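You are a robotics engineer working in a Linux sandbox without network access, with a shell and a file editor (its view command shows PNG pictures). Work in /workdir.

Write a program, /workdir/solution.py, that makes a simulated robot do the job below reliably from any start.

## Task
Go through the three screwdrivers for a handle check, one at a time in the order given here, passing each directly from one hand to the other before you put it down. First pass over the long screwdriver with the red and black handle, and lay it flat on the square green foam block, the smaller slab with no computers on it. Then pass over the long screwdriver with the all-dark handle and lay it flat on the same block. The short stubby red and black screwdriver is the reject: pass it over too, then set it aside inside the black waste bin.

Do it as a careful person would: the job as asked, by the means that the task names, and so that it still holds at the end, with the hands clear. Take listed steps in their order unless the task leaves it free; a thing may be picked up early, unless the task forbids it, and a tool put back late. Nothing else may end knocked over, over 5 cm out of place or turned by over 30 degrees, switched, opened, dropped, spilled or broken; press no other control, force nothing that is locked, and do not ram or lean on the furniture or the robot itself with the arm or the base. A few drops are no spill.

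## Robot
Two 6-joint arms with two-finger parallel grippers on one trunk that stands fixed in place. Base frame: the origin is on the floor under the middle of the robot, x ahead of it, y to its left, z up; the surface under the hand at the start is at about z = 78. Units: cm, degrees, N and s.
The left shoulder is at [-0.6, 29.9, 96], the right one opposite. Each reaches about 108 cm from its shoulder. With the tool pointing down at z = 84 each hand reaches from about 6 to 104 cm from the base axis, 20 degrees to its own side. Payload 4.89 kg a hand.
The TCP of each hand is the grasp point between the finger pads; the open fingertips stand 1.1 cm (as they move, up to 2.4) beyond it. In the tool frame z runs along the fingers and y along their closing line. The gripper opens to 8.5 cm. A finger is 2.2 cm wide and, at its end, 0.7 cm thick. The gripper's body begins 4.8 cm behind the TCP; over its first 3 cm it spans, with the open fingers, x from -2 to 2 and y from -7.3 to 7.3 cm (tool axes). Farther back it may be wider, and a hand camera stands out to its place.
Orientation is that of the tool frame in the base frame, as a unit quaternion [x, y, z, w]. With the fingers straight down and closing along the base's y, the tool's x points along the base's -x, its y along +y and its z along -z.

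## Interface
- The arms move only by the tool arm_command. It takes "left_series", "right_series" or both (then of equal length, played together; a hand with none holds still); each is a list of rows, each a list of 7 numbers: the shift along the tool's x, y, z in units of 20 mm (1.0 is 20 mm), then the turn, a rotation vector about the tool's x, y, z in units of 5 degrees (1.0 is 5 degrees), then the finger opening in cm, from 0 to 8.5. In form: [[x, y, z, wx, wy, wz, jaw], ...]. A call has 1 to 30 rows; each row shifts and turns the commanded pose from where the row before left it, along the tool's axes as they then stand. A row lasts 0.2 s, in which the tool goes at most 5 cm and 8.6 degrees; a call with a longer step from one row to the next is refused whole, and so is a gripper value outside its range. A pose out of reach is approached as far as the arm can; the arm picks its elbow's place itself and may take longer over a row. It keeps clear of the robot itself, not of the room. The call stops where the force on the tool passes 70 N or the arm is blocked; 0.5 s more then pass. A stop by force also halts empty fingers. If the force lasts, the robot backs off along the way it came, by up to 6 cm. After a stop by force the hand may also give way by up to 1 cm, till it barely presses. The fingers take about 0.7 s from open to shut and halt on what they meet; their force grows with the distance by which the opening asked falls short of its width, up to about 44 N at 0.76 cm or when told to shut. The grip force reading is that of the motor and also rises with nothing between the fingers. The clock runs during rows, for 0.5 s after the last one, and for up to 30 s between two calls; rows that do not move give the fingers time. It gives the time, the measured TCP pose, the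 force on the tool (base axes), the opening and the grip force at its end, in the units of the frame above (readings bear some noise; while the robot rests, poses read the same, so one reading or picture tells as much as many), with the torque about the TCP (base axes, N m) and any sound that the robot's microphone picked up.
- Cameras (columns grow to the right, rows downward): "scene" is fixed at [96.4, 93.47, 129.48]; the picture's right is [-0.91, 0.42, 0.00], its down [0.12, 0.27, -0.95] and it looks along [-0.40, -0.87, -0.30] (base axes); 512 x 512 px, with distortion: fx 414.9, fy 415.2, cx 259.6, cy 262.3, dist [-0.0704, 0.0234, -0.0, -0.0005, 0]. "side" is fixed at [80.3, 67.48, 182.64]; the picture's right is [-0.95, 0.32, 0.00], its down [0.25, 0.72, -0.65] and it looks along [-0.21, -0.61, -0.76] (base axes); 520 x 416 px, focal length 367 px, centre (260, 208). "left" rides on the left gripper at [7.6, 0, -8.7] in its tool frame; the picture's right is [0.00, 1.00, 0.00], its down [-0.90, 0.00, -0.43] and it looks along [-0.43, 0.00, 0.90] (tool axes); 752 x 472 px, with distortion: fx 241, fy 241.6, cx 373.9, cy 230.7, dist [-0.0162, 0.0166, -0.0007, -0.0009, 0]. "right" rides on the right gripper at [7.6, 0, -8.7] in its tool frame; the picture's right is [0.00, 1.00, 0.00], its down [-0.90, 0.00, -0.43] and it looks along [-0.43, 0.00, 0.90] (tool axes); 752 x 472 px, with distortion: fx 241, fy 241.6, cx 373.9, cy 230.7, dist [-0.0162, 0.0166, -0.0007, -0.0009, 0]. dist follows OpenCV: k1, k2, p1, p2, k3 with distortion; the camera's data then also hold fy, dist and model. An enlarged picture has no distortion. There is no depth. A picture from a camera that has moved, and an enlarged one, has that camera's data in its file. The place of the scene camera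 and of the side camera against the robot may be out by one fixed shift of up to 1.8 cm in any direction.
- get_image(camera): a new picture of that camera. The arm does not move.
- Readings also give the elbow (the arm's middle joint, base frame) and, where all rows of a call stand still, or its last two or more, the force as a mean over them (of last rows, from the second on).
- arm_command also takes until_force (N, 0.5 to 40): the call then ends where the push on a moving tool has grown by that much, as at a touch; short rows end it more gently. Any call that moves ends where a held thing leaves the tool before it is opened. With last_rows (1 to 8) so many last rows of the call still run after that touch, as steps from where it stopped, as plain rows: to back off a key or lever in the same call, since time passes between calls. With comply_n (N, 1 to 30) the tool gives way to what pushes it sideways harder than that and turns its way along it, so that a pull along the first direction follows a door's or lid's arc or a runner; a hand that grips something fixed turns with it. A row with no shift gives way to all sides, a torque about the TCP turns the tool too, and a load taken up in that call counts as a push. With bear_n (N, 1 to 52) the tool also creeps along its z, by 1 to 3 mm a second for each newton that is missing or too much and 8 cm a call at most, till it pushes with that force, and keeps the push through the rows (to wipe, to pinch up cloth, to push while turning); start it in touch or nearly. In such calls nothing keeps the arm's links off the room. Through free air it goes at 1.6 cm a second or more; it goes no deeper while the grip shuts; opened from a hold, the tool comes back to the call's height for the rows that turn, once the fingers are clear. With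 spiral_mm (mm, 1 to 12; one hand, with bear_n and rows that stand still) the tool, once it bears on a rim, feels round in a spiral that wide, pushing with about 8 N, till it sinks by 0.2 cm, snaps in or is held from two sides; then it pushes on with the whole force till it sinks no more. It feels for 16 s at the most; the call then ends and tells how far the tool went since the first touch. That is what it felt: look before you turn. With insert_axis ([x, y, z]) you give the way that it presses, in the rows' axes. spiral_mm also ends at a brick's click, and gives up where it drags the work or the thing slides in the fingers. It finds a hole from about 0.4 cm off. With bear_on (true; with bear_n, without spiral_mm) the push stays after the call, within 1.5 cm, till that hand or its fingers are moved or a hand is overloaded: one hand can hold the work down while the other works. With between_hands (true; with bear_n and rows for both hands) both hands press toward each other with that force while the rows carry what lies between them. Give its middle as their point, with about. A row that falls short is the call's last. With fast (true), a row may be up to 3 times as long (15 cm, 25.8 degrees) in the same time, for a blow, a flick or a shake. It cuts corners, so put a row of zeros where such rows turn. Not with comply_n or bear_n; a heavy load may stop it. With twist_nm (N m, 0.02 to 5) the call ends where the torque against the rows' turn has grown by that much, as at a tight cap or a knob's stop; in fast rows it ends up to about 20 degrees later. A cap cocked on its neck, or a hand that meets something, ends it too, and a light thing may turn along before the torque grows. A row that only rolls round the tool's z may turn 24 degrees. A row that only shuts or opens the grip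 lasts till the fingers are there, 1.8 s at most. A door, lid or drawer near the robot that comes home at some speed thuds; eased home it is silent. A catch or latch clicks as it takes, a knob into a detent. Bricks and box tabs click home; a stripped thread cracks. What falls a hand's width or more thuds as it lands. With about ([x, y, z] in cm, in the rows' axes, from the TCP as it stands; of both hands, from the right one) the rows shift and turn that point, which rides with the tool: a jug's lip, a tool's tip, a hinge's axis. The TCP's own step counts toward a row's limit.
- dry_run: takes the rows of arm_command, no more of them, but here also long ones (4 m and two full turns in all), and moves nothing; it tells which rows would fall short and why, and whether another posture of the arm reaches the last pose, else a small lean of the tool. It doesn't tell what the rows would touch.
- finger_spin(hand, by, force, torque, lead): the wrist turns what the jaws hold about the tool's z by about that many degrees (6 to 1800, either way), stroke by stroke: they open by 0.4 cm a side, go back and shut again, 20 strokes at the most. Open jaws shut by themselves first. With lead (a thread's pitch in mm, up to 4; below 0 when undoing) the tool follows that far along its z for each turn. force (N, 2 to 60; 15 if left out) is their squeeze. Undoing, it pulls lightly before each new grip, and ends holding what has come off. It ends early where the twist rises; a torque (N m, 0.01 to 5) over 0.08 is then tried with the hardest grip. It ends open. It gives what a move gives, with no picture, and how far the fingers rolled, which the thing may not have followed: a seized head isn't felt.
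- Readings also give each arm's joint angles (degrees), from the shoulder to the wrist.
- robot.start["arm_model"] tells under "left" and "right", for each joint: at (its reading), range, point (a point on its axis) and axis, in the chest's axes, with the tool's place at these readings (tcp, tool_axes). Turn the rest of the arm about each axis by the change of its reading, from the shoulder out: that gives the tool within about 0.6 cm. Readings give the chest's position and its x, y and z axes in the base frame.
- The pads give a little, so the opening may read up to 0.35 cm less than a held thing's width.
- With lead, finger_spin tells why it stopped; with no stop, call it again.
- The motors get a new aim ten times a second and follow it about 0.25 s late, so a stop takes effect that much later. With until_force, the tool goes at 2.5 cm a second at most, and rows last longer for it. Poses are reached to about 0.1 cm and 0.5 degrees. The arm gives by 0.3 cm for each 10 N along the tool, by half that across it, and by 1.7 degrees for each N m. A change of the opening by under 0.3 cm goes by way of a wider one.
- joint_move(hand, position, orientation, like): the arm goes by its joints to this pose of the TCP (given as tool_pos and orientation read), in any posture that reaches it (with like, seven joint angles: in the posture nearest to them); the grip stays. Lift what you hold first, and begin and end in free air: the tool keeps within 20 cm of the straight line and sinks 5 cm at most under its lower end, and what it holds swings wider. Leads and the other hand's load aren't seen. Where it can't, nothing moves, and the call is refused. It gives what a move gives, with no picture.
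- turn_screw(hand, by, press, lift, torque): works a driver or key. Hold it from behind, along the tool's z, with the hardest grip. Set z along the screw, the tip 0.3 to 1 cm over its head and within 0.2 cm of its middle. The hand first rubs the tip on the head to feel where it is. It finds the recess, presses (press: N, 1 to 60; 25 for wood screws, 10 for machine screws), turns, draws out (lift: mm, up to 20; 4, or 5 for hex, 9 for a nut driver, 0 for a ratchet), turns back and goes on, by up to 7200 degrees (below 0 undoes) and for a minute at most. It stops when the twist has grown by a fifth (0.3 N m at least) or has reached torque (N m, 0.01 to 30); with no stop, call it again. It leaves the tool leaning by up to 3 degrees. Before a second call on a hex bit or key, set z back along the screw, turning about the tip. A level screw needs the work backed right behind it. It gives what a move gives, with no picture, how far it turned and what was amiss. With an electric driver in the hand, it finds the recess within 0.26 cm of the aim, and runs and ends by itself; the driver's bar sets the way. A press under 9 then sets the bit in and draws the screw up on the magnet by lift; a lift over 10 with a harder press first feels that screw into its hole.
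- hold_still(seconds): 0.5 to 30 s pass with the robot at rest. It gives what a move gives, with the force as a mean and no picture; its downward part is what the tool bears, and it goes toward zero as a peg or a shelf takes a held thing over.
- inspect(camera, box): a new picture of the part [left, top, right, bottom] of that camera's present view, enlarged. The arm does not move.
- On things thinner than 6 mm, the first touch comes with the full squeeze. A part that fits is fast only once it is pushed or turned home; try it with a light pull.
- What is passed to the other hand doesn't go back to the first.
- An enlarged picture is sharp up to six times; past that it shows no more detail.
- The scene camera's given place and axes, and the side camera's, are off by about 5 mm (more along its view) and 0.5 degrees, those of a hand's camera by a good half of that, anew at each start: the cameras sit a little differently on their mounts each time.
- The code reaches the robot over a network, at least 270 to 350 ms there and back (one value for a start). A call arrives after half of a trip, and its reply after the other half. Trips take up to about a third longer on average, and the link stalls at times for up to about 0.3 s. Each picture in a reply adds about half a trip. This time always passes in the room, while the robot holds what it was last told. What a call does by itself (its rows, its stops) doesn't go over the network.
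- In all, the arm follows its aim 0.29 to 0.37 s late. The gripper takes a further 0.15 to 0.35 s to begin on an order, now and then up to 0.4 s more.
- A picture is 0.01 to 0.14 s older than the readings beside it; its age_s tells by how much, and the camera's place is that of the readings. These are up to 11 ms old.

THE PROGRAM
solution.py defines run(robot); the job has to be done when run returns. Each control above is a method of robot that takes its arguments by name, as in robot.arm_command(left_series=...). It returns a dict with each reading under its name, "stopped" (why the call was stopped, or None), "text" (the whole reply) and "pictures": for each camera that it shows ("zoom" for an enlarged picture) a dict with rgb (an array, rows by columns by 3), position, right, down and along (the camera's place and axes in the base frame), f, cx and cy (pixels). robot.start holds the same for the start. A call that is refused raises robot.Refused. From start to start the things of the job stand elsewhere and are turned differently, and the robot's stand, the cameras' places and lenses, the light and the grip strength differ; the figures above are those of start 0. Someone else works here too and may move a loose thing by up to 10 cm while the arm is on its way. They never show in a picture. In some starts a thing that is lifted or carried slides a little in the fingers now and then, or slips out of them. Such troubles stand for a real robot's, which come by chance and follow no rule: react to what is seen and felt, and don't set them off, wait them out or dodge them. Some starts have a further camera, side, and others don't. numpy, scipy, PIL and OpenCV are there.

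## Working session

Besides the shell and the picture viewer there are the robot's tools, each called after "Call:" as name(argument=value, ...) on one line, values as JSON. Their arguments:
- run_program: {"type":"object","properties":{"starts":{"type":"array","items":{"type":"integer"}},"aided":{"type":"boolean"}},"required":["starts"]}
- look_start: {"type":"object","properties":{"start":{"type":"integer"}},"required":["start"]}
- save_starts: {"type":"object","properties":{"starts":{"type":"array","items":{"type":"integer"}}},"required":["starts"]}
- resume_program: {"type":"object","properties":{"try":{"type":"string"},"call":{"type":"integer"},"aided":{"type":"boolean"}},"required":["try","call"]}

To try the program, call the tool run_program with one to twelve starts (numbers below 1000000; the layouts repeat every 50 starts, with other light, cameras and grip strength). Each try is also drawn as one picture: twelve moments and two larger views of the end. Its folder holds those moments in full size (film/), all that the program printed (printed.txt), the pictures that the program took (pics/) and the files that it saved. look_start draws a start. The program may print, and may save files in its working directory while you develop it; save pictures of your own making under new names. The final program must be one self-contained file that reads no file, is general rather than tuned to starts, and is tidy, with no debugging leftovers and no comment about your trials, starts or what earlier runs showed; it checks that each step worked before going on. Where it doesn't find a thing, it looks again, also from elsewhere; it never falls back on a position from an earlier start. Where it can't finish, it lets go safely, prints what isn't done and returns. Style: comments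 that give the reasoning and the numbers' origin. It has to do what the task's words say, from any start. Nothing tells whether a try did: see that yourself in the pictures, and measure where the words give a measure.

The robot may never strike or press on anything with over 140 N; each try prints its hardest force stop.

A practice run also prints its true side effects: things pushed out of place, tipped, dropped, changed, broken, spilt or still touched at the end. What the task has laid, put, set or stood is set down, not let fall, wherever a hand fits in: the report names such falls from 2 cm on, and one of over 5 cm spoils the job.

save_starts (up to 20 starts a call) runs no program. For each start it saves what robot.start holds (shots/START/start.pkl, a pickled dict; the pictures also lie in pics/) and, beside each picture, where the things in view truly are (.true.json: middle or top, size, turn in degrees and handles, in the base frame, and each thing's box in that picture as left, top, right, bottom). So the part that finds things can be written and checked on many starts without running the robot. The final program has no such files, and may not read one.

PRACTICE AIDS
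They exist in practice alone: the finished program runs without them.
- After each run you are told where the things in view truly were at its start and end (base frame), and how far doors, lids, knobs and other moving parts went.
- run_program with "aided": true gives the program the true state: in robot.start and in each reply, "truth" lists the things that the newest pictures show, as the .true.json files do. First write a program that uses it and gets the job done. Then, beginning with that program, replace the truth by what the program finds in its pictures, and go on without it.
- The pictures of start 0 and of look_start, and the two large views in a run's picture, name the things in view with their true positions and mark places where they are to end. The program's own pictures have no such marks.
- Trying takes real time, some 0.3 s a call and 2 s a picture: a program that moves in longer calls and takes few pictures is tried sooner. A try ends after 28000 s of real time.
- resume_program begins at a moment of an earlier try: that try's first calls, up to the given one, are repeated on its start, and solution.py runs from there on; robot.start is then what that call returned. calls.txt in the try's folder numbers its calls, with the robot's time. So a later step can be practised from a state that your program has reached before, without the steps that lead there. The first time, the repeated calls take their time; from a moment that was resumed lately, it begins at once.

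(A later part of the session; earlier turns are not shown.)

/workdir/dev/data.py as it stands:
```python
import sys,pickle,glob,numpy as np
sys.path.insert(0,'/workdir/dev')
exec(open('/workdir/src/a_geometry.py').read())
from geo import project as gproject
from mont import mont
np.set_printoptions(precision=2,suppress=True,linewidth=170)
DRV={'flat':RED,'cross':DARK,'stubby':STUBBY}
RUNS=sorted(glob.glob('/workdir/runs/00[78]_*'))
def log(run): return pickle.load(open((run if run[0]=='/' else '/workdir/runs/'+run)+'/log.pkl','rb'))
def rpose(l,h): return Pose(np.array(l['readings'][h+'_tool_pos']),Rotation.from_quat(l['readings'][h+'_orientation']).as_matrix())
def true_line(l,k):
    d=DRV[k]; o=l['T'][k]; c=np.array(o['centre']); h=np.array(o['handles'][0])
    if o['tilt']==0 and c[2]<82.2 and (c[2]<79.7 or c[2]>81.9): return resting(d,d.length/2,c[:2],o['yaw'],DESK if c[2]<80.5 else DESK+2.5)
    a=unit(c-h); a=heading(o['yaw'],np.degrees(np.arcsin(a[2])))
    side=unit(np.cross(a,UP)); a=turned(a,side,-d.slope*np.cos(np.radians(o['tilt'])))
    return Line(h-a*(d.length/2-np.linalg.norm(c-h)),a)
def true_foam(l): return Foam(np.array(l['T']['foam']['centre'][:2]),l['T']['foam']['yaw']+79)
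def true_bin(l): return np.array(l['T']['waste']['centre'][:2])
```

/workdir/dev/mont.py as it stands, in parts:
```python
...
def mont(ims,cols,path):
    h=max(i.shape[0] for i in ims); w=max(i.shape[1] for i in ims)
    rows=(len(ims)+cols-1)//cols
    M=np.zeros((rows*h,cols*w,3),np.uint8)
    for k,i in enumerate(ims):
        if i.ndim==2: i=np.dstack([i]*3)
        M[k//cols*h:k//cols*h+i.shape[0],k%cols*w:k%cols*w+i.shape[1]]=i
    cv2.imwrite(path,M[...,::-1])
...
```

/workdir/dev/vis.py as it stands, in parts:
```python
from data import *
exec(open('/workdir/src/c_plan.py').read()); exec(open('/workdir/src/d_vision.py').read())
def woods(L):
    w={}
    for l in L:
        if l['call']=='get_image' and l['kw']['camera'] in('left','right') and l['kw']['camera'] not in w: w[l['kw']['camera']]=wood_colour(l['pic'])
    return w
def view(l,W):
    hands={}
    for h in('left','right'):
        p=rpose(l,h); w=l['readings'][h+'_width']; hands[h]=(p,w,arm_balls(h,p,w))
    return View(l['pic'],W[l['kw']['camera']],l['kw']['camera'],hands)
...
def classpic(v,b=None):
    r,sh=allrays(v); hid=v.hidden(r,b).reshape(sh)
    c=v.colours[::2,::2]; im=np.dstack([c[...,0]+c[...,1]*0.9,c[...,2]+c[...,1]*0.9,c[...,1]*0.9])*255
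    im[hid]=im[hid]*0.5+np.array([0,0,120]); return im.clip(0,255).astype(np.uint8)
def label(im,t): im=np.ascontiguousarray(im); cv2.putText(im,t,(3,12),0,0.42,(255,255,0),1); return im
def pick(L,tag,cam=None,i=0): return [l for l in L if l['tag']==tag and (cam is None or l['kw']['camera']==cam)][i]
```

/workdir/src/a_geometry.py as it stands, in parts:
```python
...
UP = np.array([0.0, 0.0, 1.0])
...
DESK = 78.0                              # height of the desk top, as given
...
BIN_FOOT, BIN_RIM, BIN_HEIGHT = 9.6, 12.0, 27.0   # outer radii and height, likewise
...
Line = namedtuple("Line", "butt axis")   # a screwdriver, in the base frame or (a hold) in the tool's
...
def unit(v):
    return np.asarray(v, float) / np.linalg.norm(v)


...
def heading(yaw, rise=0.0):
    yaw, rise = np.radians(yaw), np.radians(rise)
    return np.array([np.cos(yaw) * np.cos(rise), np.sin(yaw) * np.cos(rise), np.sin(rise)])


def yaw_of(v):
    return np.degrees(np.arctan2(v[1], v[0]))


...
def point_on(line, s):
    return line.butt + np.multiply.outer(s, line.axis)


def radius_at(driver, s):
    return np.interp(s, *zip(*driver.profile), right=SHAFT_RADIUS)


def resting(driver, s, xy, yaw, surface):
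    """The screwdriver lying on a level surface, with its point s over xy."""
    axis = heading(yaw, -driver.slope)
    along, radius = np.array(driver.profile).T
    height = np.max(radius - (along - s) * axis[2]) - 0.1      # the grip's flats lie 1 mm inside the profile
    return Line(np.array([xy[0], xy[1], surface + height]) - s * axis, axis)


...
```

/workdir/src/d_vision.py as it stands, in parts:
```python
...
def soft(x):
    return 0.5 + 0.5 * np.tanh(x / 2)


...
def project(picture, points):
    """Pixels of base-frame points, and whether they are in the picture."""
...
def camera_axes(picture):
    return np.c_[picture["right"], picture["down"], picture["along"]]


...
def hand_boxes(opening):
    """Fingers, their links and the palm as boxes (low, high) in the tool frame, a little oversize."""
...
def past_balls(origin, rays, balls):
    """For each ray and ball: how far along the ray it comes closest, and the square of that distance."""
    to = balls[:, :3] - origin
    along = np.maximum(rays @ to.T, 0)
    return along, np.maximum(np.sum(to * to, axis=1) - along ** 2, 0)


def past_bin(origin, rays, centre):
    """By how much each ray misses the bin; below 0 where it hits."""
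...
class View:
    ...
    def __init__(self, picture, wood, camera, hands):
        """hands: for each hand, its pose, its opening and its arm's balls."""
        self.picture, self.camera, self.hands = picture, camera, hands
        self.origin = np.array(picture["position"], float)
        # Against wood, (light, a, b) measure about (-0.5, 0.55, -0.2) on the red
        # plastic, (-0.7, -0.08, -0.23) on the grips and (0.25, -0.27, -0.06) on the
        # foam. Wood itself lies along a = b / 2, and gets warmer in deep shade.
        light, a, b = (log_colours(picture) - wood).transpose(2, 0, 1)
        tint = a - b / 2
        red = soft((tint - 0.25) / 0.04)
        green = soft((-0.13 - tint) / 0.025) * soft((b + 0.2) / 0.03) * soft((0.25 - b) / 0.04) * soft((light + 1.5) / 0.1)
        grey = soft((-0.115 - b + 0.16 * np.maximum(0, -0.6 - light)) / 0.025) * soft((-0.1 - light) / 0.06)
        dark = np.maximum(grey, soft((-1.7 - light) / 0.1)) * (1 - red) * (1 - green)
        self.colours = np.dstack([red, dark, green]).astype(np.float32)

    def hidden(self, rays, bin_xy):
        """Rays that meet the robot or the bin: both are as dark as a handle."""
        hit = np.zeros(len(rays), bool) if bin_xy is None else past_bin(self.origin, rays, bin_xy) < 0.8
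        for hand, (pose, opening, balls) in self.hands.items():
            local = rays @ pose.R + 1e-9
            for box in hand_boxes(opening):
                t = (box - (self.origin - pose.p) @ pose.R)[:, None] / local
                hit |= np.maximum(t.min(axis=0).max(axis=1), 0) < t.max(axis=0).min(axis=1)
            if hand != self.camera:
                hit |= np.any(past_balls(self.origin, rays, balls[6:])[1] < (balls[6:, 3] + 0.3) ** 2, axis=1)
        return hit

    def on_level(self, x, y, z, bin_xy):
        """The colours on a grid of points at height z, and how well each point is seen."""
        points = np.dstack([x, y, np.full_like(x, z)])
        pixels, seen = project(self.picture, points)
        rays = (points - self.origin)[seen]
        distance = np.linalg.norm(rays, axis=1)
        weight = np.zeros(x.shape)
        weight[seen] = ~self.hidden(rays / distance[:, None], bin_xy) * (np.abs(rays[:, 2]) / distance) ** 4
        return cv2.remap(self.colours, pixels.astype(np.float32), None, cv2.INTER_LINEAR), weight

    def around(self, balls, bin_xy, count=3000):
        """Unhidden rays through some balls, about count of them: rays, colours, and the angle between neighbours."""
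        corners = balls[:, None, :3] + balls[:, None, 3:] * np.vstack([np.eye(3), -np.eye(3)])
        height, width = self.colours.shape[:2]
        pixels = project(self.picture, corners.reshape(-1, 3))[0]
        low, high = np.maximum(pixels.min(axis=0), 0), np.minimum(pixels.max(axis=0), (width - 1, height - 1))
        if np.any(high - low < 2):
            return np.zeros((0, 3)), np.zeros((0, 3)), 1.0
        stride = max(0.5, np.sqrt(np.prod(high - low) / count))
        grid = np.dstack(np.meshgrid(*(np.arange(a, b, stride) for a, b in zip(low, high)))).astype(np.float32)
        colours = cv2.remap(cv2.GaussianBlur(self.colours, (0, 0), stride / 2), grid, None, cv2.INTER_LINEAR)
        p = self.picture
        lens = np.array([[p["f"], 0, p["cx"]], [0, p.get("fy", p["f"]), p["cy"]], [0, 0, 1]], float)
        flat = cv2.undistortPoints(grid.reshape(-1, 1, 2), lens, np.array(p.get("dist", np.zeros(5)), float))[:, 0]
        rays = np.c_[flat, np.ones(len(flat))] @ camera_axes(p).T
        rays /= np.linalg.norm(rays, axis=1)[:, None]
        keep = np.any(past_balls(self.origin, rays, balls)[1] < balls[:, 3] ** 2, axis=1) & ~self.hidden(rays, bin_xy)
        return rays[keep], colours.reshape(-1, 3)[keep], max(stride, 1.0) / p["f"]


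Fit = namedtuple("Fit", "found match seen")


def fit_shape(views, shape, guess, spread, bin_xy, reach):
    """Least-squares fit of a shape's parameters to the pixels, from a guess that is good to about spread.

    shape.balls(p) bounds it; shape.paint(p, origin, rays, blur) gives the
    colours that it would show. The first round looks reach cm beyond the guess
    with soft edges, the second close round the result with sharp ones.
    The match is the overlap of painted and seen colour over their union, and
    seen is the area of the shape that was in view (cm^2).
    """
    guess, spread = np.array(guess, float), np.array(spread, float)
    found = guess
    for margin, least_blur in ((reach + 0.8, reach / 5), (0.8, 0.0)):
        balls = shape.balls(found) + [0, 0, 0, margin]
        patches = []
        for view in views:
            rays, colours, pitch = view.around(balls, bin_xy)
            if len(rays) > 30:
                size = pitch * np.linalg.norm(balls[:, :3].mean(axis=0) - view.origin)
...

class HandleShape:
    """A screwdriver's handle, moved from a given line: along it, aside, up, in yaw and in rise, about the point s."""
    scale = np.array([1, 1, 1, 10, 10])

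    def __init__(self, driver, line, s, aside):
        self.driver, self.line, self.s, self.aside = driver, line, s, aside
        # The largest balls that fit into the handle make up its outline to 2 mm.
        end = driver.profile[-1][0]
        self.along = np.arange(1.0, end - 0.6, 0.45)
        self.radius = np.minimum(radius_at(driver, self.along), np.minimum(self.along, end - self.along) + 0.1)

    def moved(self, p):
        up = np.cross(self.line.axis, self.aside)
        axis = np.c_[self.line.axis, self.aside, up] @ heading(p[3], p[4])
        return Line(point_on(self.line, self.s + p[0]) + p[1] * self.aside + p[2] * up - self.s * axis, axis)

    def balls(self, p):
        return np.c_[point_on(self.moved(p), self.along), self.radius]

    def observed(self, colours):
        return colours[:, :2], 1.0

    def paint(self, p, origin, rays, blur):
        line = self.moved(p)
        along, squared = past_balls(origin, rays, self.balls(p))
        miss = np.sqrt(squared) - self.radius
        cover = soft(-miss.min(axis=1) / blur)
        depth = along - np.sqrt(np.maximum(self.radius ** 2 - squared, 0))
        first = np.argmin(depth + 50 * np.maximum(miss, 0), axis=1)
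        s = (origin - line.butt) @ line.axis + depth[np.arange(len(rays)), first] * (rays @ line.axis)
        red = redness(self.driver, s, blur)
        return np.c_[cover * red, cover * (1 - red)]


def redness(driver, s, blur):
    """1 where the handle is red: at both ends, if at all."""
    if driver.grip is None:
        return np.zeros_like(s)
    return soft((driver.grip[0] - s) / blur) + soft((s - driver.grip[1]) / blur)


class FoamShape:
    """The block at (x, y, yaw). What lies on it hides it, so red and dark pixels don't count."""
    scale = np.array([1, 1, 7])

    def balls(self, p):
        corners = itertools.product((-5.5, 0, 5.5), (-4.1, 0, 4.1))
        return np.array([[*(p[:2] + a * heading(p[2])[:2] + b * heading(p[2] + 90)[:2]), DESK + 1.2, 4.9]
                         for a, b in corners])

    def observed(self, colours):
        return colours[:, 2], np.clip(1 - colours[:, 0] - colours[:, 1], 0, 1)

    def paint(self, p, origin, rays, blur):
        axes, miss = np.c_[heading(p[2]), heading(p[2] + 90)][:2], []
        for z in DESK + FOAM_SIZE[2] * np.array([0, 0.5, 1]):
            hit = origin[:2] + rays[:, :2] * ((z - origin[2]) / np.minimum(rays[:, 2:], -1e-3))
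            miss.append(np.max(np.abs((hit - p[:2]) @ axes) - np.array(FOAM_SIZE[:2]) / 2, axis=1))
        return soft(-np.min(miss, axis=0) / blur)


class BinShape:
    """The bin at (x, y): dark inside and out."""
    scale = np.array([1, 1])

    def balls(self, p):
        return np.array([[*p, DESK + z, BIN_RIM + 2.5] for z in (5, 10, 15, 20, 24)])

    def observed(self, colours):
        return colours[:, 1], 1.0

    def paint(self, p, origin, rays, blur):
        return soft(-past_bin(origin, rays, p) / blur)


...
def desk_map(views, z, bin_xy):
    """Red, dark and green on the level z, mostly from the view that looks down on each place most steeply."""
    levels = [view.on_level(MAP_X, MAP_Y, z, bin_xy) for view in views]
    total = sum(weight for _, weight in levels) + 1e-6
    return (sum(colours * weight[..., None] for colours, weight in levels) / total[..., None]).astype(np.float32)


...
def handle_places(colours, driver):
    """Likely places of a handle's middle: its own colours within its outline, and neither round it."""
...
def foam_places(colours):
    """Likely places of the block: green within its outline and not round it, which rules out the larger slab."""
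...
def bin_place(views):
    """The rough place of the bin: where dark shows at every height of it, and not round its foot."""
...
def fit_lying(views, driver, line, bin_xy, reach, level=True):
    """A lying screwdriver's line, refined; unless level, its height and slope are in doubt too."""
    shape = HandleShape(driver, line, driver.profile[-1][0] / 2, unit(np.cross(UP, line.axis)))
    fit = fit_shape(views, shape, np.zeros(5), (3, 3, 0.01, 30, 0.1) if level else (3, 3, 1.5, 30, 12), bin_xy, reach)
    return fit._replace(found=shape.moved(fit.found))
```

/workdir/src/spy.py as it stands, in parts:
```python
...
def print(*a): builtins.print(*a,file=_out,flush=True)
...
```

View /workdir/dev/m.png

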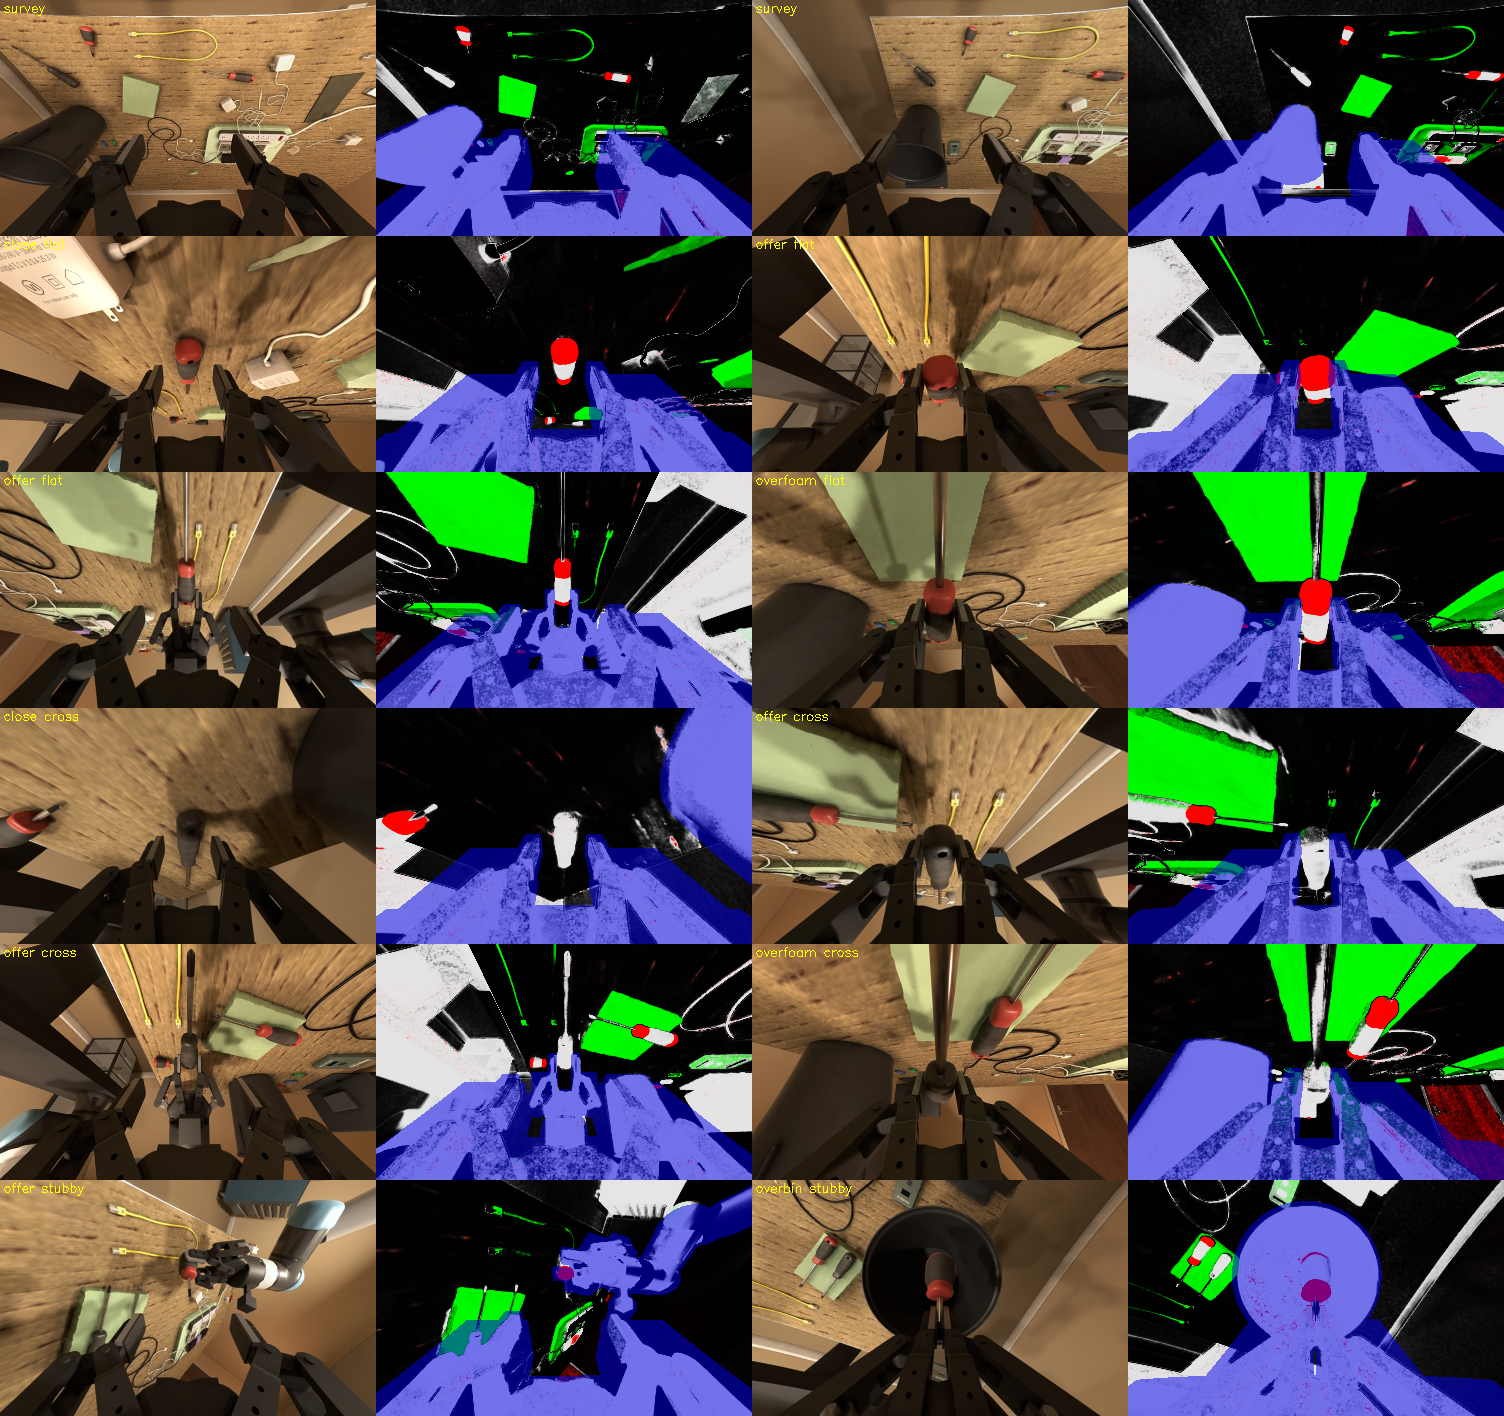

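```bash
cd /workdir; python3 - <<'EOF'
v=open('src/d_vision.py').read()
i=v.index('    def hidden('); j=v.index('    def on_level(')
v=v[:i]+'''    def blocked(self, rays, bin_xy):
        """How far each ray goes before it meets the robot or the bin; infinite if it doesn't."""
        free = np.full(len(rays), np.inf)
        if bin_xy is not None:
            free[past_bin(self.origin, rays, bin_xy) < 0.8] = np.linalg.norm(bin_xy - self.origin[:2]) + BIN_RIM
        for hand, (pose, opening, balls) in self.hands.items():
            local = rays @ pose.R + 1e-9
            for box in hand_boxes(opening):
                t = (box - (self.origin - pose.p) @ pose.R)[:, None] / local
                enter, leave = np.maximum(t.min(axis=0).max(axis=1), 0), t.max(axis=0).min(axis=1)
                free = np.minimum(free, np.where(enter < leave, enter, np.inf))
            if hand != self.camera:
                along, squared = past_balls(self.origin, rays, balls[6:])
                free = np.minimum(free, np.where(squared < (balls[6:, 3] + 0.3) ** 2, along, np.inf).min(axis=1))
        return free

'''+v[j:]
v=v.replace("weight[seen] = ~self.hidden(rays / distance[:, None], bin_xy) * (np.abs(rays[:, 2]) / distance) ** 4","weight[seen] = np.isinf(self.blocked(rays / distance[:, None], bin_xy)) * (rays[:, 2] / distance) ** 4")
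i=v.index('    def around('); j=v.index('class HandleShape')
v=v[:i]+'''    def around(self, balls, bin_xy, count=3000):
        """About count pixels on some balls, or None if they are out of view."""
        corners = balls[:, None, :3] + balls[:, None, 3:] * np.vstack([np.eye(3), -np.eye(3)])
        height, width = self.colours.shape[:2]
        pixels = project(self.picture, corners.reshape(-1, 3))[0]
        low, high = np.maximum(pixels.min(axis=0), 0), np.minimum(pixels.max(axis=0), (width - 1, height - 1))
        if np.any(high - low < 2):
            return None
        stride = max(0.5, np.sqrt(np.prod(high - low) / count))
        grid = np.dstack(np.meshgrid(*(np.arange(a, b, stride) for a, b in zip(low, high)))).astype(np.float32)
        colours = cv2.remap(cv2.GaussianBlur(self.colours, (0, 0), stride / 2), grid, None, cv2.INTER_LINEAR)
        p = self.picture
        lens = np.array([[p["f"], 0, p["cx"]], [0, p.get("fy", p["f"]), p["cy"]], [0, 0, 1]], float)
        flat = cv2.undistortPoints(grid.reshape(-1, 1, 2), lens, np.array(p.get("dist", np.zeros(5)), float))[:, 0]
        rays = np.c_[flat, np.ones(len(flat))] @ camera_axes(p).T
        rays /= np.linalg.norm(rays, axis=1)[:, None]
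        along, squared = past_balls(self.origin, rays, balls)
        depth = along[np.arange(len(rays)), np.argmin(squared, axis=1)]
        # The robot and the bin are as dark as a grip, so dark tells nothing even in front of them.
        free = self.blocked(rays, bin_xy)
        trust = np.c_[free > depth - 0.5, np.isinf(free), np.isinf(free)]
        keep = np.any(squared < balls[:, 3] ** 2, axis=1) & trust[:, 0]
        if keep.sum() < 30:
            return None
        pitch = np.median(depth[keep]) / p["f"]
        return Patch(self.origin, rays[keep], colours.reshape(-1, 3)[keep], trust[keep],
                     0.6 * max(stride, 1.0) * pitch, (stride * pitch) ** 2)


# blur: how soft an edge looks (cm); area: what one ray stands for (cm^2)
Patch = namedtuple("Patch", "origin rays colours trust blur area")
Fit = namedtuple("Fit", "found match seen")


def fit_shape(views, shape, guess, spread, bin_xy, reach):
    """Least-squares fit of a shape's parameters to the pixels, from a guess that is good to about spread.

    shape.balls bounds the shape, shape.observed picks the colours that count and
    shape.paint gives those that it would show. The first round looks reach cm
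    beyond the guess with soft edges, the second close round the result with
    sharp ones. match is the overlap of painted and seen colour over their
    union; seen is the most that any view had of the shape (cm^2).
    """
    guess, spread = np.array(guess, float), np.array(spread, float)
    steps = np.zeros(len(guess))
    for margin, least_blur in ((reach + 0.8, reach / 6), (0.8, 0.0)):
        balls = shape.balls(guess + spread * steps) + [0, 0, 0, margin]
        patches = [patch for patch in (view.around(balls, bin_xy) for view in views) if patch]
        if not patches:
            return Fit(guess, 0.0, 0.0)
        observed = [shape.observed(patch) for patch in patches]

        def painted(steps):
            for patch, (colours, trust) in zip(patches, observed):
                paint = shape.paint(guess + spread * steps, patch.origin, patch.rays, max(least_blur, patch.blur))
                yield paint * trust, colours * trust, patch.area

        def misfit(steps):
            # A step of one spread costs as much as a wrong square of 4 mm.
            return np.concatenate([0.4 * steps] + [(a - b).ravel() * np.sqrt(area) for a, b, area in painted(steps)])

        steps = least_squares(misfit, steps, ftol=1e-3, max_nfev=25).x
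    both, either, seen = np.array([(np.minimum(a, b).sum() * area, np.maximum(a, b).sum() * area, a.sum() * area)
                                   for a, b, area in painted(steps)]).T
    return Fit(guess + spread * steps, both.sum() / (either.sum() + 1e-9), seen.max())


'''+v[j:]
v=v.replace("    scale = np.array([1, 1, 1, 10, 10])\n","").replace("    scale = np.array([1, 1, 7])\n","").replace("    scale = np.array([1, 1])\n","")
v=v.replace('''    def observed(self, colours):
        return colours[:, :2], 1.0''','''    def observed(self, patch):
        return patch.colours[:, :2], patch.trust[:, :2]''')
v=v.replace('''    def observed(self, colours):
        return colours[:, 2], np.clip(1 - colours[:, 0] - colours[:, 1], 0, 1)''','''    def observed(self, patch):
        red, dark, green = patch.colours.T
        return green, patch.trust[:, 2] * np.clip(1 - red - dark, 0, 1)''')
v=v.replace('''    def observed(self, colours):
        return colours[:, 1], 1.0''','''    def observed(self, patch):
        return patch.colours[:, 1], patch.trust[:, 1]''')
v=v.replace("red = soft((tint - 0.25) / 0.04)","red = soft((tint - 0.25) / 0.04) * soft((light + 2.0) / 0.1)")
open('src/d_vision.py','w').write(v)
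s=open('dev/vis.py').read().replace("hid=v.hidden(r,b)","hid=np.isfinite(v.blocked(r,b))"); open('dev/vis.py','w').write(s)
EOF
cd dev; cat > t_survey.py <<'EOF'
from vis import *
import time
def lineerr(a,b,s):
    d=point_on(a,s)-point_on(b,s); return '%5.2f %5.2f %4.0f'%(d@b.axis,d@unit(np.cross(UP,b.axis)),(yaw_of(a.axis)-yaw_of(b.axis)+180)%360-180)
for run in RUNS[int(sys.argv[1])::2]:
    L=log(run); W=woods(L); l=L[0]; t=time.time()
    V=[view(L[0],W),view(L[1],W)]
    b0=bin_place(V); B=fit_shape(V,BinShape(),b0,(10,10),None,5); b=B.found
    out=f'{run[-7:]} bin {b0-true_bin(l)} {b-true_bin(l)} m{B.match:.2f}'
    P=foam_places(desk_map(V,DESK+2.5,b)); F=fit_shape(V,FoamShape(),[*P[0][1],P[0][2]],(5,5,30),b,2.5); tf=true_foam(l)
    out+=f' | foam {P[0][0]:.2f} {P[1][0]:.2f} {F.found[:2]-tf.xy} {(F.found[2]-tf.yaw+90)%180-90:.1f} m{F.match:.2f} {time.time()-t:.1f}s'
    print(out); M=desk_map(V,DESK+1.6,b); out='    '
    for k,d in DRV.items():
        P=handle_places(M,d); tl=true_line(l,k); end=d.profile[-1][0]
        fits=[fit_lying(V,d,resting(d,end/2,P[0][1],P[0][2]+turn,DESK),b,1.5) for turn in(0,180)]
        out+=f' {k[0]} {P[0][0]:.2f} {P[1][0]:.2f} [{lineerr(fits[0].found,tl,3)}] m{fits[0].match:.2f}/{fits[1].match:.2f} |'
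    print(out,'%.1fs'%(time.time()-t))
EOF
(python3 t_survey.py 0 > /tmp/a.txt & python3 t_survey.py 1 > /tmp/b.txt; wait); cat /tmp/a.txt /tmp/b.txt
```

```text
_start0 bin [ 1.2 -0.9] [-0.06 -0.08] m0.91 | foam 0.95 0.36 [-0.59 -0.11] -2.3 m0.91 2.6s
     f 0.76 0.28 [-0.29 -0.31   -4] m0.73/0.70 | c 0.85 0.48 [ 0.01  0.35    0] m0.82/0.78 | s 0.58 0.36 [-0.11 -0.34   -6] m0.55/0.48 | 6.6s
_start2 bin [ 1.4 -0.7] [ 0.28 -0.2 ] m0.92 | foam 0.94 0.39 [-0.37 -0.19] -2.5 m0.91 2.6s
     f 0.78 0.29 [-0.20 -0.43    2] m0.74/0.72 | c 0.85 0.49 [-0.13  0.17   -3] m0.84/0.82 | s 0.66 0.35 [-0.59 -0.03  176] m0.70/0.70 | 6.1s
_start4 bin [ 2.  -1.5] [ 0.3  -0.13] m0.90 | foam 0.96 0.36 [0.26 0.02] -2.9 m0.93 2.4s
     f 0.76 0.43 [-0.14 -0.12   -1] m0.75/0.67 | c 0.85 0.55 [-0.04  0.04   -2] m0.85/0.78 | s 0.60 0.35 [-0.22  0.09   -6] m0.66/0.59 | 5.9s
start10 bin [2.6 0.2] [-0.14 -0.14] m0.90 | foam 0.96 0.37 [-0.41 -0.35] -1.9 m0.91 2.7s
     f 0.68 0.27 [-0.30  0.56   -2] m0.70/0.55 | c 0.81 0.45 [-0.37  0.28    0] m0.82/0.77 | s 0.64 0.33 [-0.51  0.04    1] m0.67/0.65 | 6.9s
start12 bin [ 5.8 -0.2] [ 0.44 -0.37] m0.87 | foam 0.94 0.37 [0.14 0.28] -3.3 m0.87 2.2s
     f 0.71 0.27 [-0.83  1.01   -1] m0.60/0.60 | c 0.75 0.45 [-0.82  0.39   -1] m0.73/0.73 | s 0.62 0.30 [ 0.10  0.04   -1] m0.64/0.65 | 5.6s
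start14 bin [ 2.6 -0.4] [ 0.78 -0.79] m0.91 | foam 0.95 0.35 [ 0.55 -0.71] -2.9 m0.92 2.3s
     f 0.75 0.29 [-0.87 -0.32   -1] m0.71/0.62 | c 0.83 0.50 [ 0.89  0.39    1] m0.84/0.77 | s 0.63 0.34 [-1.04  0.70  174] m0.65/0.64 | 6.4s
start23 bin [-0.4 -0.9] [-0.41 -0.27] m0.91 | foam 0.92 0.37 [-0.63  0.1 ] -1.5 m0.91 2.3s
     f 0.78 0.42 [-0.58  0.23    1] m0.73/0.67 | c 0.83 0.49 [-0.02  0.47   -1] m0.86/0.82 | s 0.58 0.37 [-0.37 -0.41   -2] m0.56/0.46 | 6.2s
_start6 bin [ 9.6 -1.4] [-0.24 -0.4 ] m0.91 | foam 0.96 0.38 [-0.75 -0.23] -2.1 m0.90 2.4s
     f 0.68 0.28 [-0.30  0.31   -1] m0.72/0.58 | c 0.83 0.49 [ 0.70 -0.03    0] m0.86/0.79 | s 0.59 0.29 [-0.30 -0.40   -3] m0.54/0.47 | 5.9s
_start8 bin [ 2.1 -0.7] [-0.01 -0.1 ] m0.91 | foam 0.90 0.39 [-0.67 -0.12] -1.5 m0.91 2.2s
     f 0.70 0.31 [-0.41  0.43   -2] m0.67/0.53 | c 0.76 0.51 [ 0.00 -0.25   -3] m0.78/0.80 | s 0.60 0.35 [-0.28  0.17   -1] m0.70/0.64 | 6.4s
_start1 bin [ 2.3 -0.5] [-0.09 -0.6 ] m0.89 | foam 0.95 0.38 [-0.1   0.01] -2.5 m0.89 2.5s
     f 0.64 0.26 [-0.53  0.35   -3] m0.62/0.60 | c 0.80 0.48 [-1.04  0.40   -1] m0.78/0.75 | s 0.48 0.32 [-1.10 -0.13 -169] m0.53/0.55 | 7.0s
_start3 bin [ 2.4 -0.7] [ 0.32 -0.04] m0.89 | foam 0.96 0.37 [ 0.08 -0.05] -2.8 m0.92 2.0s
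     f 0.75 0.47 [-0.25 -0.08   -1] m0.72/0.70 | c 0.83 0.48 [-0.08  0.22   -2] m0.85/0.77 | s 0.62 0.35 [-0.25 -0.02    1] m0.61/0.55 | 5.6s
_start5 bin [ 2.9 -2.2] [-0.21 -0.25] m0.88 | foam 0.96 0.38 [-0.7   0.05] -1.8 m0.92 2.4s
     f 0.77 0.48 [ 0.17 -0.15    1] m0.75/0.74 | c 0.82 0.43 [-0.20  0.45   -1] m0.85/0.81 | s 0.62 0.36 [-0.01  0.36   -2] m0.65/0.59 | 6.4s
start11 bin [-0.5  0.3] [-0.15 -0.41] m0.87 | foam 0.95 0.38 [-0.63 -0.26] -2.1 m0.91 2.5s
     f 0.44 0.42 [-0.52 -0.61   -1] m0.71/0.67 | c 0.80 0.52 [ 0.43 -0.28   -0] m0.84/0.78 | s 0.66 0.40 [ 0.26 -0.02    3] m0.63/0.57 | 6.6s
start13 bin [-0.   0.9] [-0.18  0.52] m0.89 | foam 0.95 0.37 [-0.5   0.42] -2.2 m0.93 2.3s
     f 0.74 0.28 [-0.42  0.06    1] m0.73/0.65 | c 0.79 0.49 [-0.35  0.35   -1] m0.84/0.77 | s 0.67 0.35 [-0.02 -0.49   -4] m0.68/0.66 | 5.5s
start15 bin [ 1.9 -2.4] [ 0.24 -0.45] m0.90 | foam 0.95 0.37 [-0.07 -0.07] -2.6 m0.93 2.5s
     f 0.72 0.44 [-0.28 -0.04   -0] m0.67/0.53 | c 0.83 0.59 [ 0.04 -0.00    3] m0.82/0.78 | s 0.69 0.36 [ 0.08  0.03   -2] m0.68/0.66 | 7.0s
start33 bin [ 15.9 -14.7] [ 0.63 -0.76] m0.90 | foam 0.96 0.37 [-0.42 -0.16] -2.0 m0.91 2.3s
     f 0.73 0.30 [ 0.23 -0.49   -2] m0.64/0.65 | c 0.79 0.45 [ 0.47  0.09   -0] m0.85/0.77 | s 0.63 0.36 [-0.23  0.33   -4] m0.69/0.66 | 6.5s
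_start7 bin [ 2. -1.] [ 0.57 -0.35] m0.90 | foam 0.95 0.36 [0.29 0.01] -3.3 m0.92 2.3s
     f 0.76 0.28 [-0.19  0.24    1] m0.72/0.69 | c 0.79 0.51 [ 0.02  0.01   -4] m0.77/0.75 | s 0.55 0.33 [-0.05 -0.31   -5] m0.64/0.59 | 6.5s
_start9 bin [ 0.4 -0.1] [0.07 0.15] m0.90 | foam 0.96 0.37 [-0.23  0.37] -1.9 m0.93 2.1s
     f 0.73 0.30 [-0.63 -0.51   -1] m0.71/0.66 | c 0.84 0.55 [ 0.13 -0.11    0] m0.83/0.77 | s 0.66 0.30 [-0.41  0.00   -5] m0.65/0.63 | 5.3s
```

```bash
cd /workdir/dev; sed -i "s/\['yaw'\]+79/['yaw']+76.7/" data.py; cat >> vis.py <<'EOF'
def lineerr(a,b,s):
    d=point_on(a,s)-point_on(b,s); return np.array([d@b.axis,d@unit(np.cross(UP,b.axis)),d[2],(yaw_of(a.axis)-yaw_of(b.axis)+180)%360-180,np.degrees(np.arcsin(a.axis[2])-np.arcsin(b.axis[2]))])
def overlay(v,d,line,size=330,margin=2.0,txt=''):
    sh=HandleShape(d,line,3,unit(np.cross(UP,line.axis))); B=sh.balls(np.zeros(5))
    c=(B[:,None,:3]+(B[:,None,3:]+margin)*np.vstack([np.eye(3),-np.eye(3)])).reshape(-1,3); px=project(v.picture,c)[0]
    m=(px.min(0)+px.max(0))/2; r=min(240,(px.max(0)-px.min(0)).max()/2)
    g=np.dstack(np.meshgrid(np.linspace(m[0]-r,m[0]+r,size),np.linspace(m[1]-r,m[1]+r,size))).astype(np.float32); p=v.picture
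    lens=np.array([[p["f"],0,p["cx"]],[0,p.get("fy",p["f"]),p["cy"]],[0,0,1]],float)
    flat=cv2.undistortPoints(g.reshape(-1,1,2),lens,np.array(p.get("dist",np.zeros(5)),float))[:,0]
    rays=np.c_[flat,np.ones(len(flat))]@camera_axes(p).T; rays/=np.linalg.norm(rays,axis=1)[:,None]
    pt=sh.paint(np.zeros(5),v.origin,rays,0.01).reshape(size,size,2)
    im=(255*(cv2.remap(p['rgb'],g,None,cv2.INTER_CUBIC)/255.)**0.7).astype(np.uint8)
    for ch,col in((1,(0,255,255)),(0,(255,255,0))):
        cs,_=cv2.findContours((pt[...,ch]>0.5).astype(np.uint8),cv2.RETR_LIST,cv2.CHAIN_APPROX_NONE); cv2.drawContours(im,cs,-1,col,1)
    return label(im,txt)
EOF
cat > t_zoom.py <<'EOF'
from vis import *
ims=[]
for run in RUNS[int(sys.argv[1])::2]:
    L=log(run); W=woods(L); out=run[-7:]
    for k,d in DRV.items():
        l=pick(L,'zoom '+k); v=view(l,W); tl=true_line(l,k); end=d.profile[-1][0]
        fits=[fit_lying([v],d,resting(d,end/2,point_on(tl,end/2)[:2]+[.5,-.5],yaw_of(tl.axis)+turn+5,DESK),true_bin(l),1.5) for turn in(0,180)]
        out+=f' | {k[0]} {lineerr(fits[0].found,tl,3)[[0,1,3]].round(1)} m{fits[0].match:.2f}/{fits[1].match:.2f}'
        if len(ims)<12: ims.append(overlay(v,d,fits[0].found,txt=run[-7:]))
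    print(out)
if sys.argv[1]=='0': mont([ims[i] for i in(0,3,6,9,1,4,7,10,2,5,8,11)],4,'m.png')
EOF
(python3 t_zoom.py 0 > /tmp/a.txt & python3 t_zoom.py 1 > /tmp/b.txt; wait); cat /tmp/a.txt /tmp/b.txt
```

```text
_start0 | f [ 0.  -0.1 -0.8] m0.82/0.76 | c [ 0.1 -0.1 -0.3] m0.87/0.80 | s [-0.3 -0.3  0. ] m0.77/0.74
_start2 | f [ 0.  -0.2 -0. ] m0.83/0.75 | c [-0.1  0.1 -1.5] m0.85/0.79 | s [-0.  -0.2  0. ] m0.79/0.77
_start4 | f [-0.1 -0.1 -0.3] m0.83/0.75 | c [-0.  -0.  -0.3] m0.85/0.78 | s [-0.3  0.2 -1.2] m0.78/0.73
start10 | f [-0.5  0.2 -0.8] m0.84/0.73 | c [ 0.1  0.5 -0.3] m0.92/0.83 | s [-0.5  0.4  0.4] m0.76/0.72
start12 | f [-0.2 -0.1  0.3] m0.84/0.74 | c [ 0.1 -0.4 -0.1] m0.89/0.78 | s [-0.2 -0.6 -0.9] m0.82/0.74
start14 | f [-0.7 -0.3  0.1] m0.85/0.74 | c [-0.   0.5  0.4] m0.90/0.81 | s [-0.7  0.2 -3.1] m0.79/0.73
start23 | f [-0.7  0.2 -0.3] m0.83/0.75 | c [ 0.2  0.4 -0.5] m0.89/0.80 | s [-0.5 -0.2 -0.1] m0.76/0.74
_start6 | f [-0.4  0.4 -1.3] m0.82/0.73 | c [ 0.1 -0.  -0.1] m0.81/0.79 | s [-0.3 -0.1 -0.4] m0.78/0.76
_start8 | f [-0.1  0.2 -0.8] m0.85/0.72 | c [-0.4 -0.3 -0.6] m0.88/0.79 | s [-0.4  0.3 -0.4] m0.79/0.78
_start1 | f [ 0.2 -0.3 -0.9] m0.84/0.77 | c [ 0.1 -0.1 -0.9] m0.91/0.81 | s [0.2 0.3 0.3] m0.71/0.65
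_start3 | f [-0.5  0.   0.2] m0.84/0.76 | c [-0.   0.1 -0.7] m0.83/0.75 | s [-0.2  0.  -1. ] m0.75/0.74
_start5 | f [ 0.1 -0.3 -0.5] m0.84/0.76 | c [-0.6  0.2 -0.3] m0.88/0.79 | s [-0.4  0.2 -0.1] m0.74/0.71
start11 | f [-0.3 -0.5  0.7] m0.85/0.78 | c [ 0.  -0.4  0.1] m0.88/0.82 | s [ 0.2 -0.3 -0. ] m0.76/0.76
start13 | f [-0.1  0.2  0.3] m0.83/0.72 | c [-0.2  0.1  0.1] m0.90/0.80 | s [-0.  -0.2 -0.2] m0.78/0.76
start15 | f [ 0.2 -0.4 -1. ] m0.85/0.72 | c [-0.1  0.3  0.2] m0.87/0.81 | s [-0.1 -0.3 -0.8] m0.76/0.76
start33 | f [-0.2 -0.   0.1] m0.84/0.77 | c [-0.1 -0.   0.1] m0.91/0.81 | s [-0.1  0.  -0.2] m0.78/0.77
_start7 | f [-0.7  0.8 -1.6] m0.82/0.70 | c [-0.3  0.4 -1.6] m0.88/0.79 | s [-0.1  0.2 -0.9] m0.72/0.71
_start9 | f [-0.3 -0.3 -0.6] m0.83/0.72 | c [-0.1 -0.4 -0.4] m0.86/0.80 | s [-0.6  0.1 -1. ] m0.77/0.75
```

View /workdir/dev/m.png

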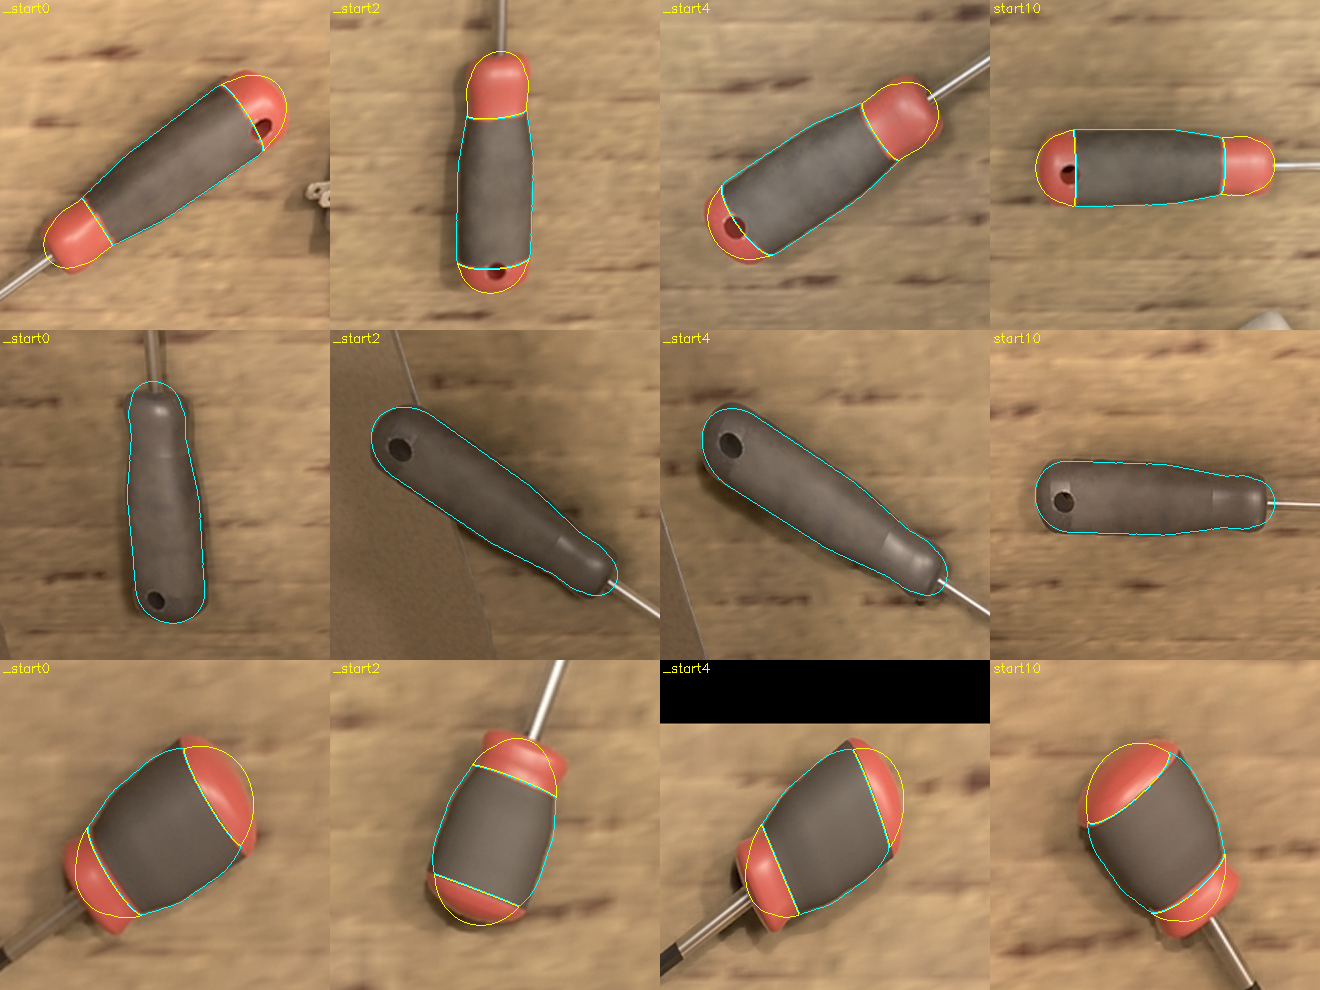

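```bash
cd /workdir; python3 - <<'EOF'
v=open('src/d_vision.py').read()
i=v.index('class HandleShape'); j=v.index('def redness')
v=v[:i]+'''class HandleShape:
    """A screwdriver's handle, moved from a given line: along it, aside, up, in yaw and in rise, about the point s.

    It is painted as a row of balls in a space stretched along its axis, which
    keeps its blunt ends blunt.
    """
    STRETCH = 2.6

    def __init__(self, driver, line, s, aside):
        self.driver, self.line, self.s, self.aside = driver, line, s, aside
        end = driver.profile[-1][0]
        self.along = np.linspace(0.45, end - 0.45, int(end / 0.36))
        outline = np.linspace(0, end, 100)
        apart = self.STRETCH * (self.along[:, None] - outline)
        self.radius = np.minimum(np.hypot(apart, radius_at(driver, outline)).min(axis=1),
                                 self.STRETCH * np.minimum(self.along, end - self.along))

    def moved(self, p):
        up = np.cross(self.line.axis, self.aside)
        axis = np.c_[self.line.axis, self.aside, up] @ heading(p[3], p[4])
        return Line(point_on(self.line, self.s + p[0]) + p[1] * self.aside + p[2] * up - self.s * axis, axis)

    def balls(self, p):
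        return np.c_[point_on(self.moved(p), self.along), self.radius][::2]

    def observed(self, patch):
        return patch.colours[:, :2], patch.trust[:, :2]

    def paint(self, p, origin, rays, blur):
        line = self.moved(p)
        stretch = np.eye(3) + (self.STRETCH - 1) * np.outer(line.axis, line.axis)
        origin, rays = (origin - line.butt) @ stretch, rays @ stretch
        rays = rays / np.linalg.norm(rays, axis=1)[:, None]
        along, squared = past_balls(origin, rays, np.outer(self.STRETCH * self.along, line.axis))
        miss = np.sqrt(squared) - self.radius
        depth = along - np.sqrt(np.maximum(self.radius ** 2 - squared, 0))
        first = depth[np.arange(len(rays)), np.argmin(depth + 50 * np.maximum(miss, 0), axis=1)]
        red = redness(self.driver, (origin @ line.axis + first * (rays @ line.axis)) / self.STRETCH, blur)
        return soft(-miss.min(axis=1) / blur)[:, None] * np.c_[red, 1 - red]


'''+v[j:]
open('src/d_vision.py','w').write(v)
EOF
cd dev; cat > t_prof.py <<'EOF'
from vis import *
k=sys.argv[1]; d=DRV[k]
Vs=[]
for run in RUNS[::2]:
    L=log(run); W=woods(L)
    for tag in('zoom ','hover '):
        l=pick(L,tag+k,i=-1); Vs.append([view(l,W),true_line(l,k),true_bin(l)])
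knots={'flat':[0,0.15,0.5,1.2,3.5,5.8,7,8.3,9.6,10.3,10.6],'cross':[0,0.15,0.5,1.2,3.5,5.6,7,8.2,9.6,10.2,10.5],'stubby':[0,0.12,0.4,0.9,1.8,2.8,4.1,4.7,5.05,5.2]}[k]
knots=np.array(knots); x=np.r_[radius_at(d,knots),knots[-1],d.grip or (0,0)]; x0=x.copy()
def mk(x):
    kk=knots.copy(); kk[-3:]+=x[-3]-knots[-1]
    return d._replace(profile=tuple(zip(kk,x[:-3])),grip=tuple(x[-2:]) if d.grip else None)
for it in range(3):
    dd=mk(x); data=[]; ms=[]
    for e in Vs:
        f=fit_lying([e[0]],dd,e[1],e[2],0.5); ms.append(f.match)
        sh=HandleShape(dd,f.found,3,unit(np.cross(UP,f.found.axis))); data.append((f.found,e[0].around(sh.balls(np.zeros(5))+[0,0,0,.8],e[2],1500)))
    def res(x):
        dd=mk(x)
        return np.concatenate([0.5*(x-x0)]+[((HandleShape(dd,ln,3,unit(np.cross(UP,ln.axis))).paint(np.zeros(5),p.origin,p.rays,p.blur)-p.colours[:,:2])*p.trust[:,:2]).ravel()*np.sqrt(p.area) for ln,p in data])
    x=least_squares(res,x,diff_step=1e-2,max_nfev=6).x
    print(k,np.mean(ms).round(3),[(round(float(a),2),round(float(b),2)) for a,b in mk(x).profile],x[-2:])
EOF
(python3 t_prof.py flat > /tmp/a.txt & (python3 t_prof.py cross; python3 t_prof.py stubby) > /tmp/b.txt; wait); cat /tmp/a.txt /tmp/b.txt
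```

```text
flat 0.83 [(0.0, 0.6), (0.15, 0.86), (0.5, 1.59), (1.2, 1.75), (3.5, 1.57), (5.8, 1.57), (7.0, 1.41), (8.3, 1.22), (9.7, 1.38), (10.4, 1.37), (10.7, 0.6)] [1.74 8.01]
flat 0.876 [(0.0, 0.6), (0.15, 0.86), (0.5, 1.59), (1.2, 1.75), (3.5, 1.57), (5.8, 1.57), (7.0, 1.41), (8.3, 1.22), (9.7, 1.38), (10.4, 1.37), (10.7, 0.6)] [1.74 8.01]
flat 0.876 [(0.0, 0.6), (0.15, 0.86), (0.5, 1.59), (1.2, 1.75), (3.5, 1.57), (5.8, 1.57), (7.0, 1.41), (8.3, 1.22), (9.7, 1.38), (10.4, 1.37), (10.7, 0.6)] [1.74 8.01]
cross 0.855 [(0.0, 0.6), (0.15, 0.72), (0.5, 1.34), (1.2, 1.61), (3.5, 1.67), (5.6, 1.64), (7.0, 1.48), (8.2, 1.25), (9.62, 1.32), (10.22, 1.02), (10.52, 0.6)] [0. 0.]
cross 0.867 [(0.0, 0.6), (0.15, 0.68), (0.5, 1.36), (1.2, 1.61), (3.5, 1.67), (5.6, 1.64), (7.0, 1.49), (8.2, 1.24), (9.68, 1.32), (10.28, 0.95), (10.58, 0.6)] [0. 0.]
cross 0.868 [(0.0, 0.6), (0.15, 0.62), (0.5, 1.37), (1.2, 1.61), (3.5, 1.67), (5.6, 1.64), (7.0, 1.49), (8.2, 1.24), (9.73, 1.33), (10.33, 0.87), (10.63, 0.6)] [0. 0.]
stubby 0.793 [(0.0, 0.6), (0.12, 0.86), (0.4, 1.63), (0.9, 1.77), (1.8, 1.71), (2.8, 1.7), (4.1, 1.35), (4.97, 1.55), (5.32, 1.14), (5.47, 1.0)] [0.94 3.95]
stubby 0.854 [(0.0, 0.6), (0.12, 0.86), (0.4, 1.73), (0.9, 1.74), (1.8, 1.71), (2.8, 1.69), (4.1, 1.34), (4.97, 1.56), (5.32, 1.14), (5.47, 1.0)] [0.94 3.95]
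stubby 0.855 [(0.0, 0.6), (0.12, 0.86), (0.4, 1.72), (0.9, 1.74), (1.8, 1.71), (2.8, 1.7), (4.1, 1.34), (4.97, 1.57), (5.32, 1.14), (5.47, 1.0)] [0.94 3.95]
```

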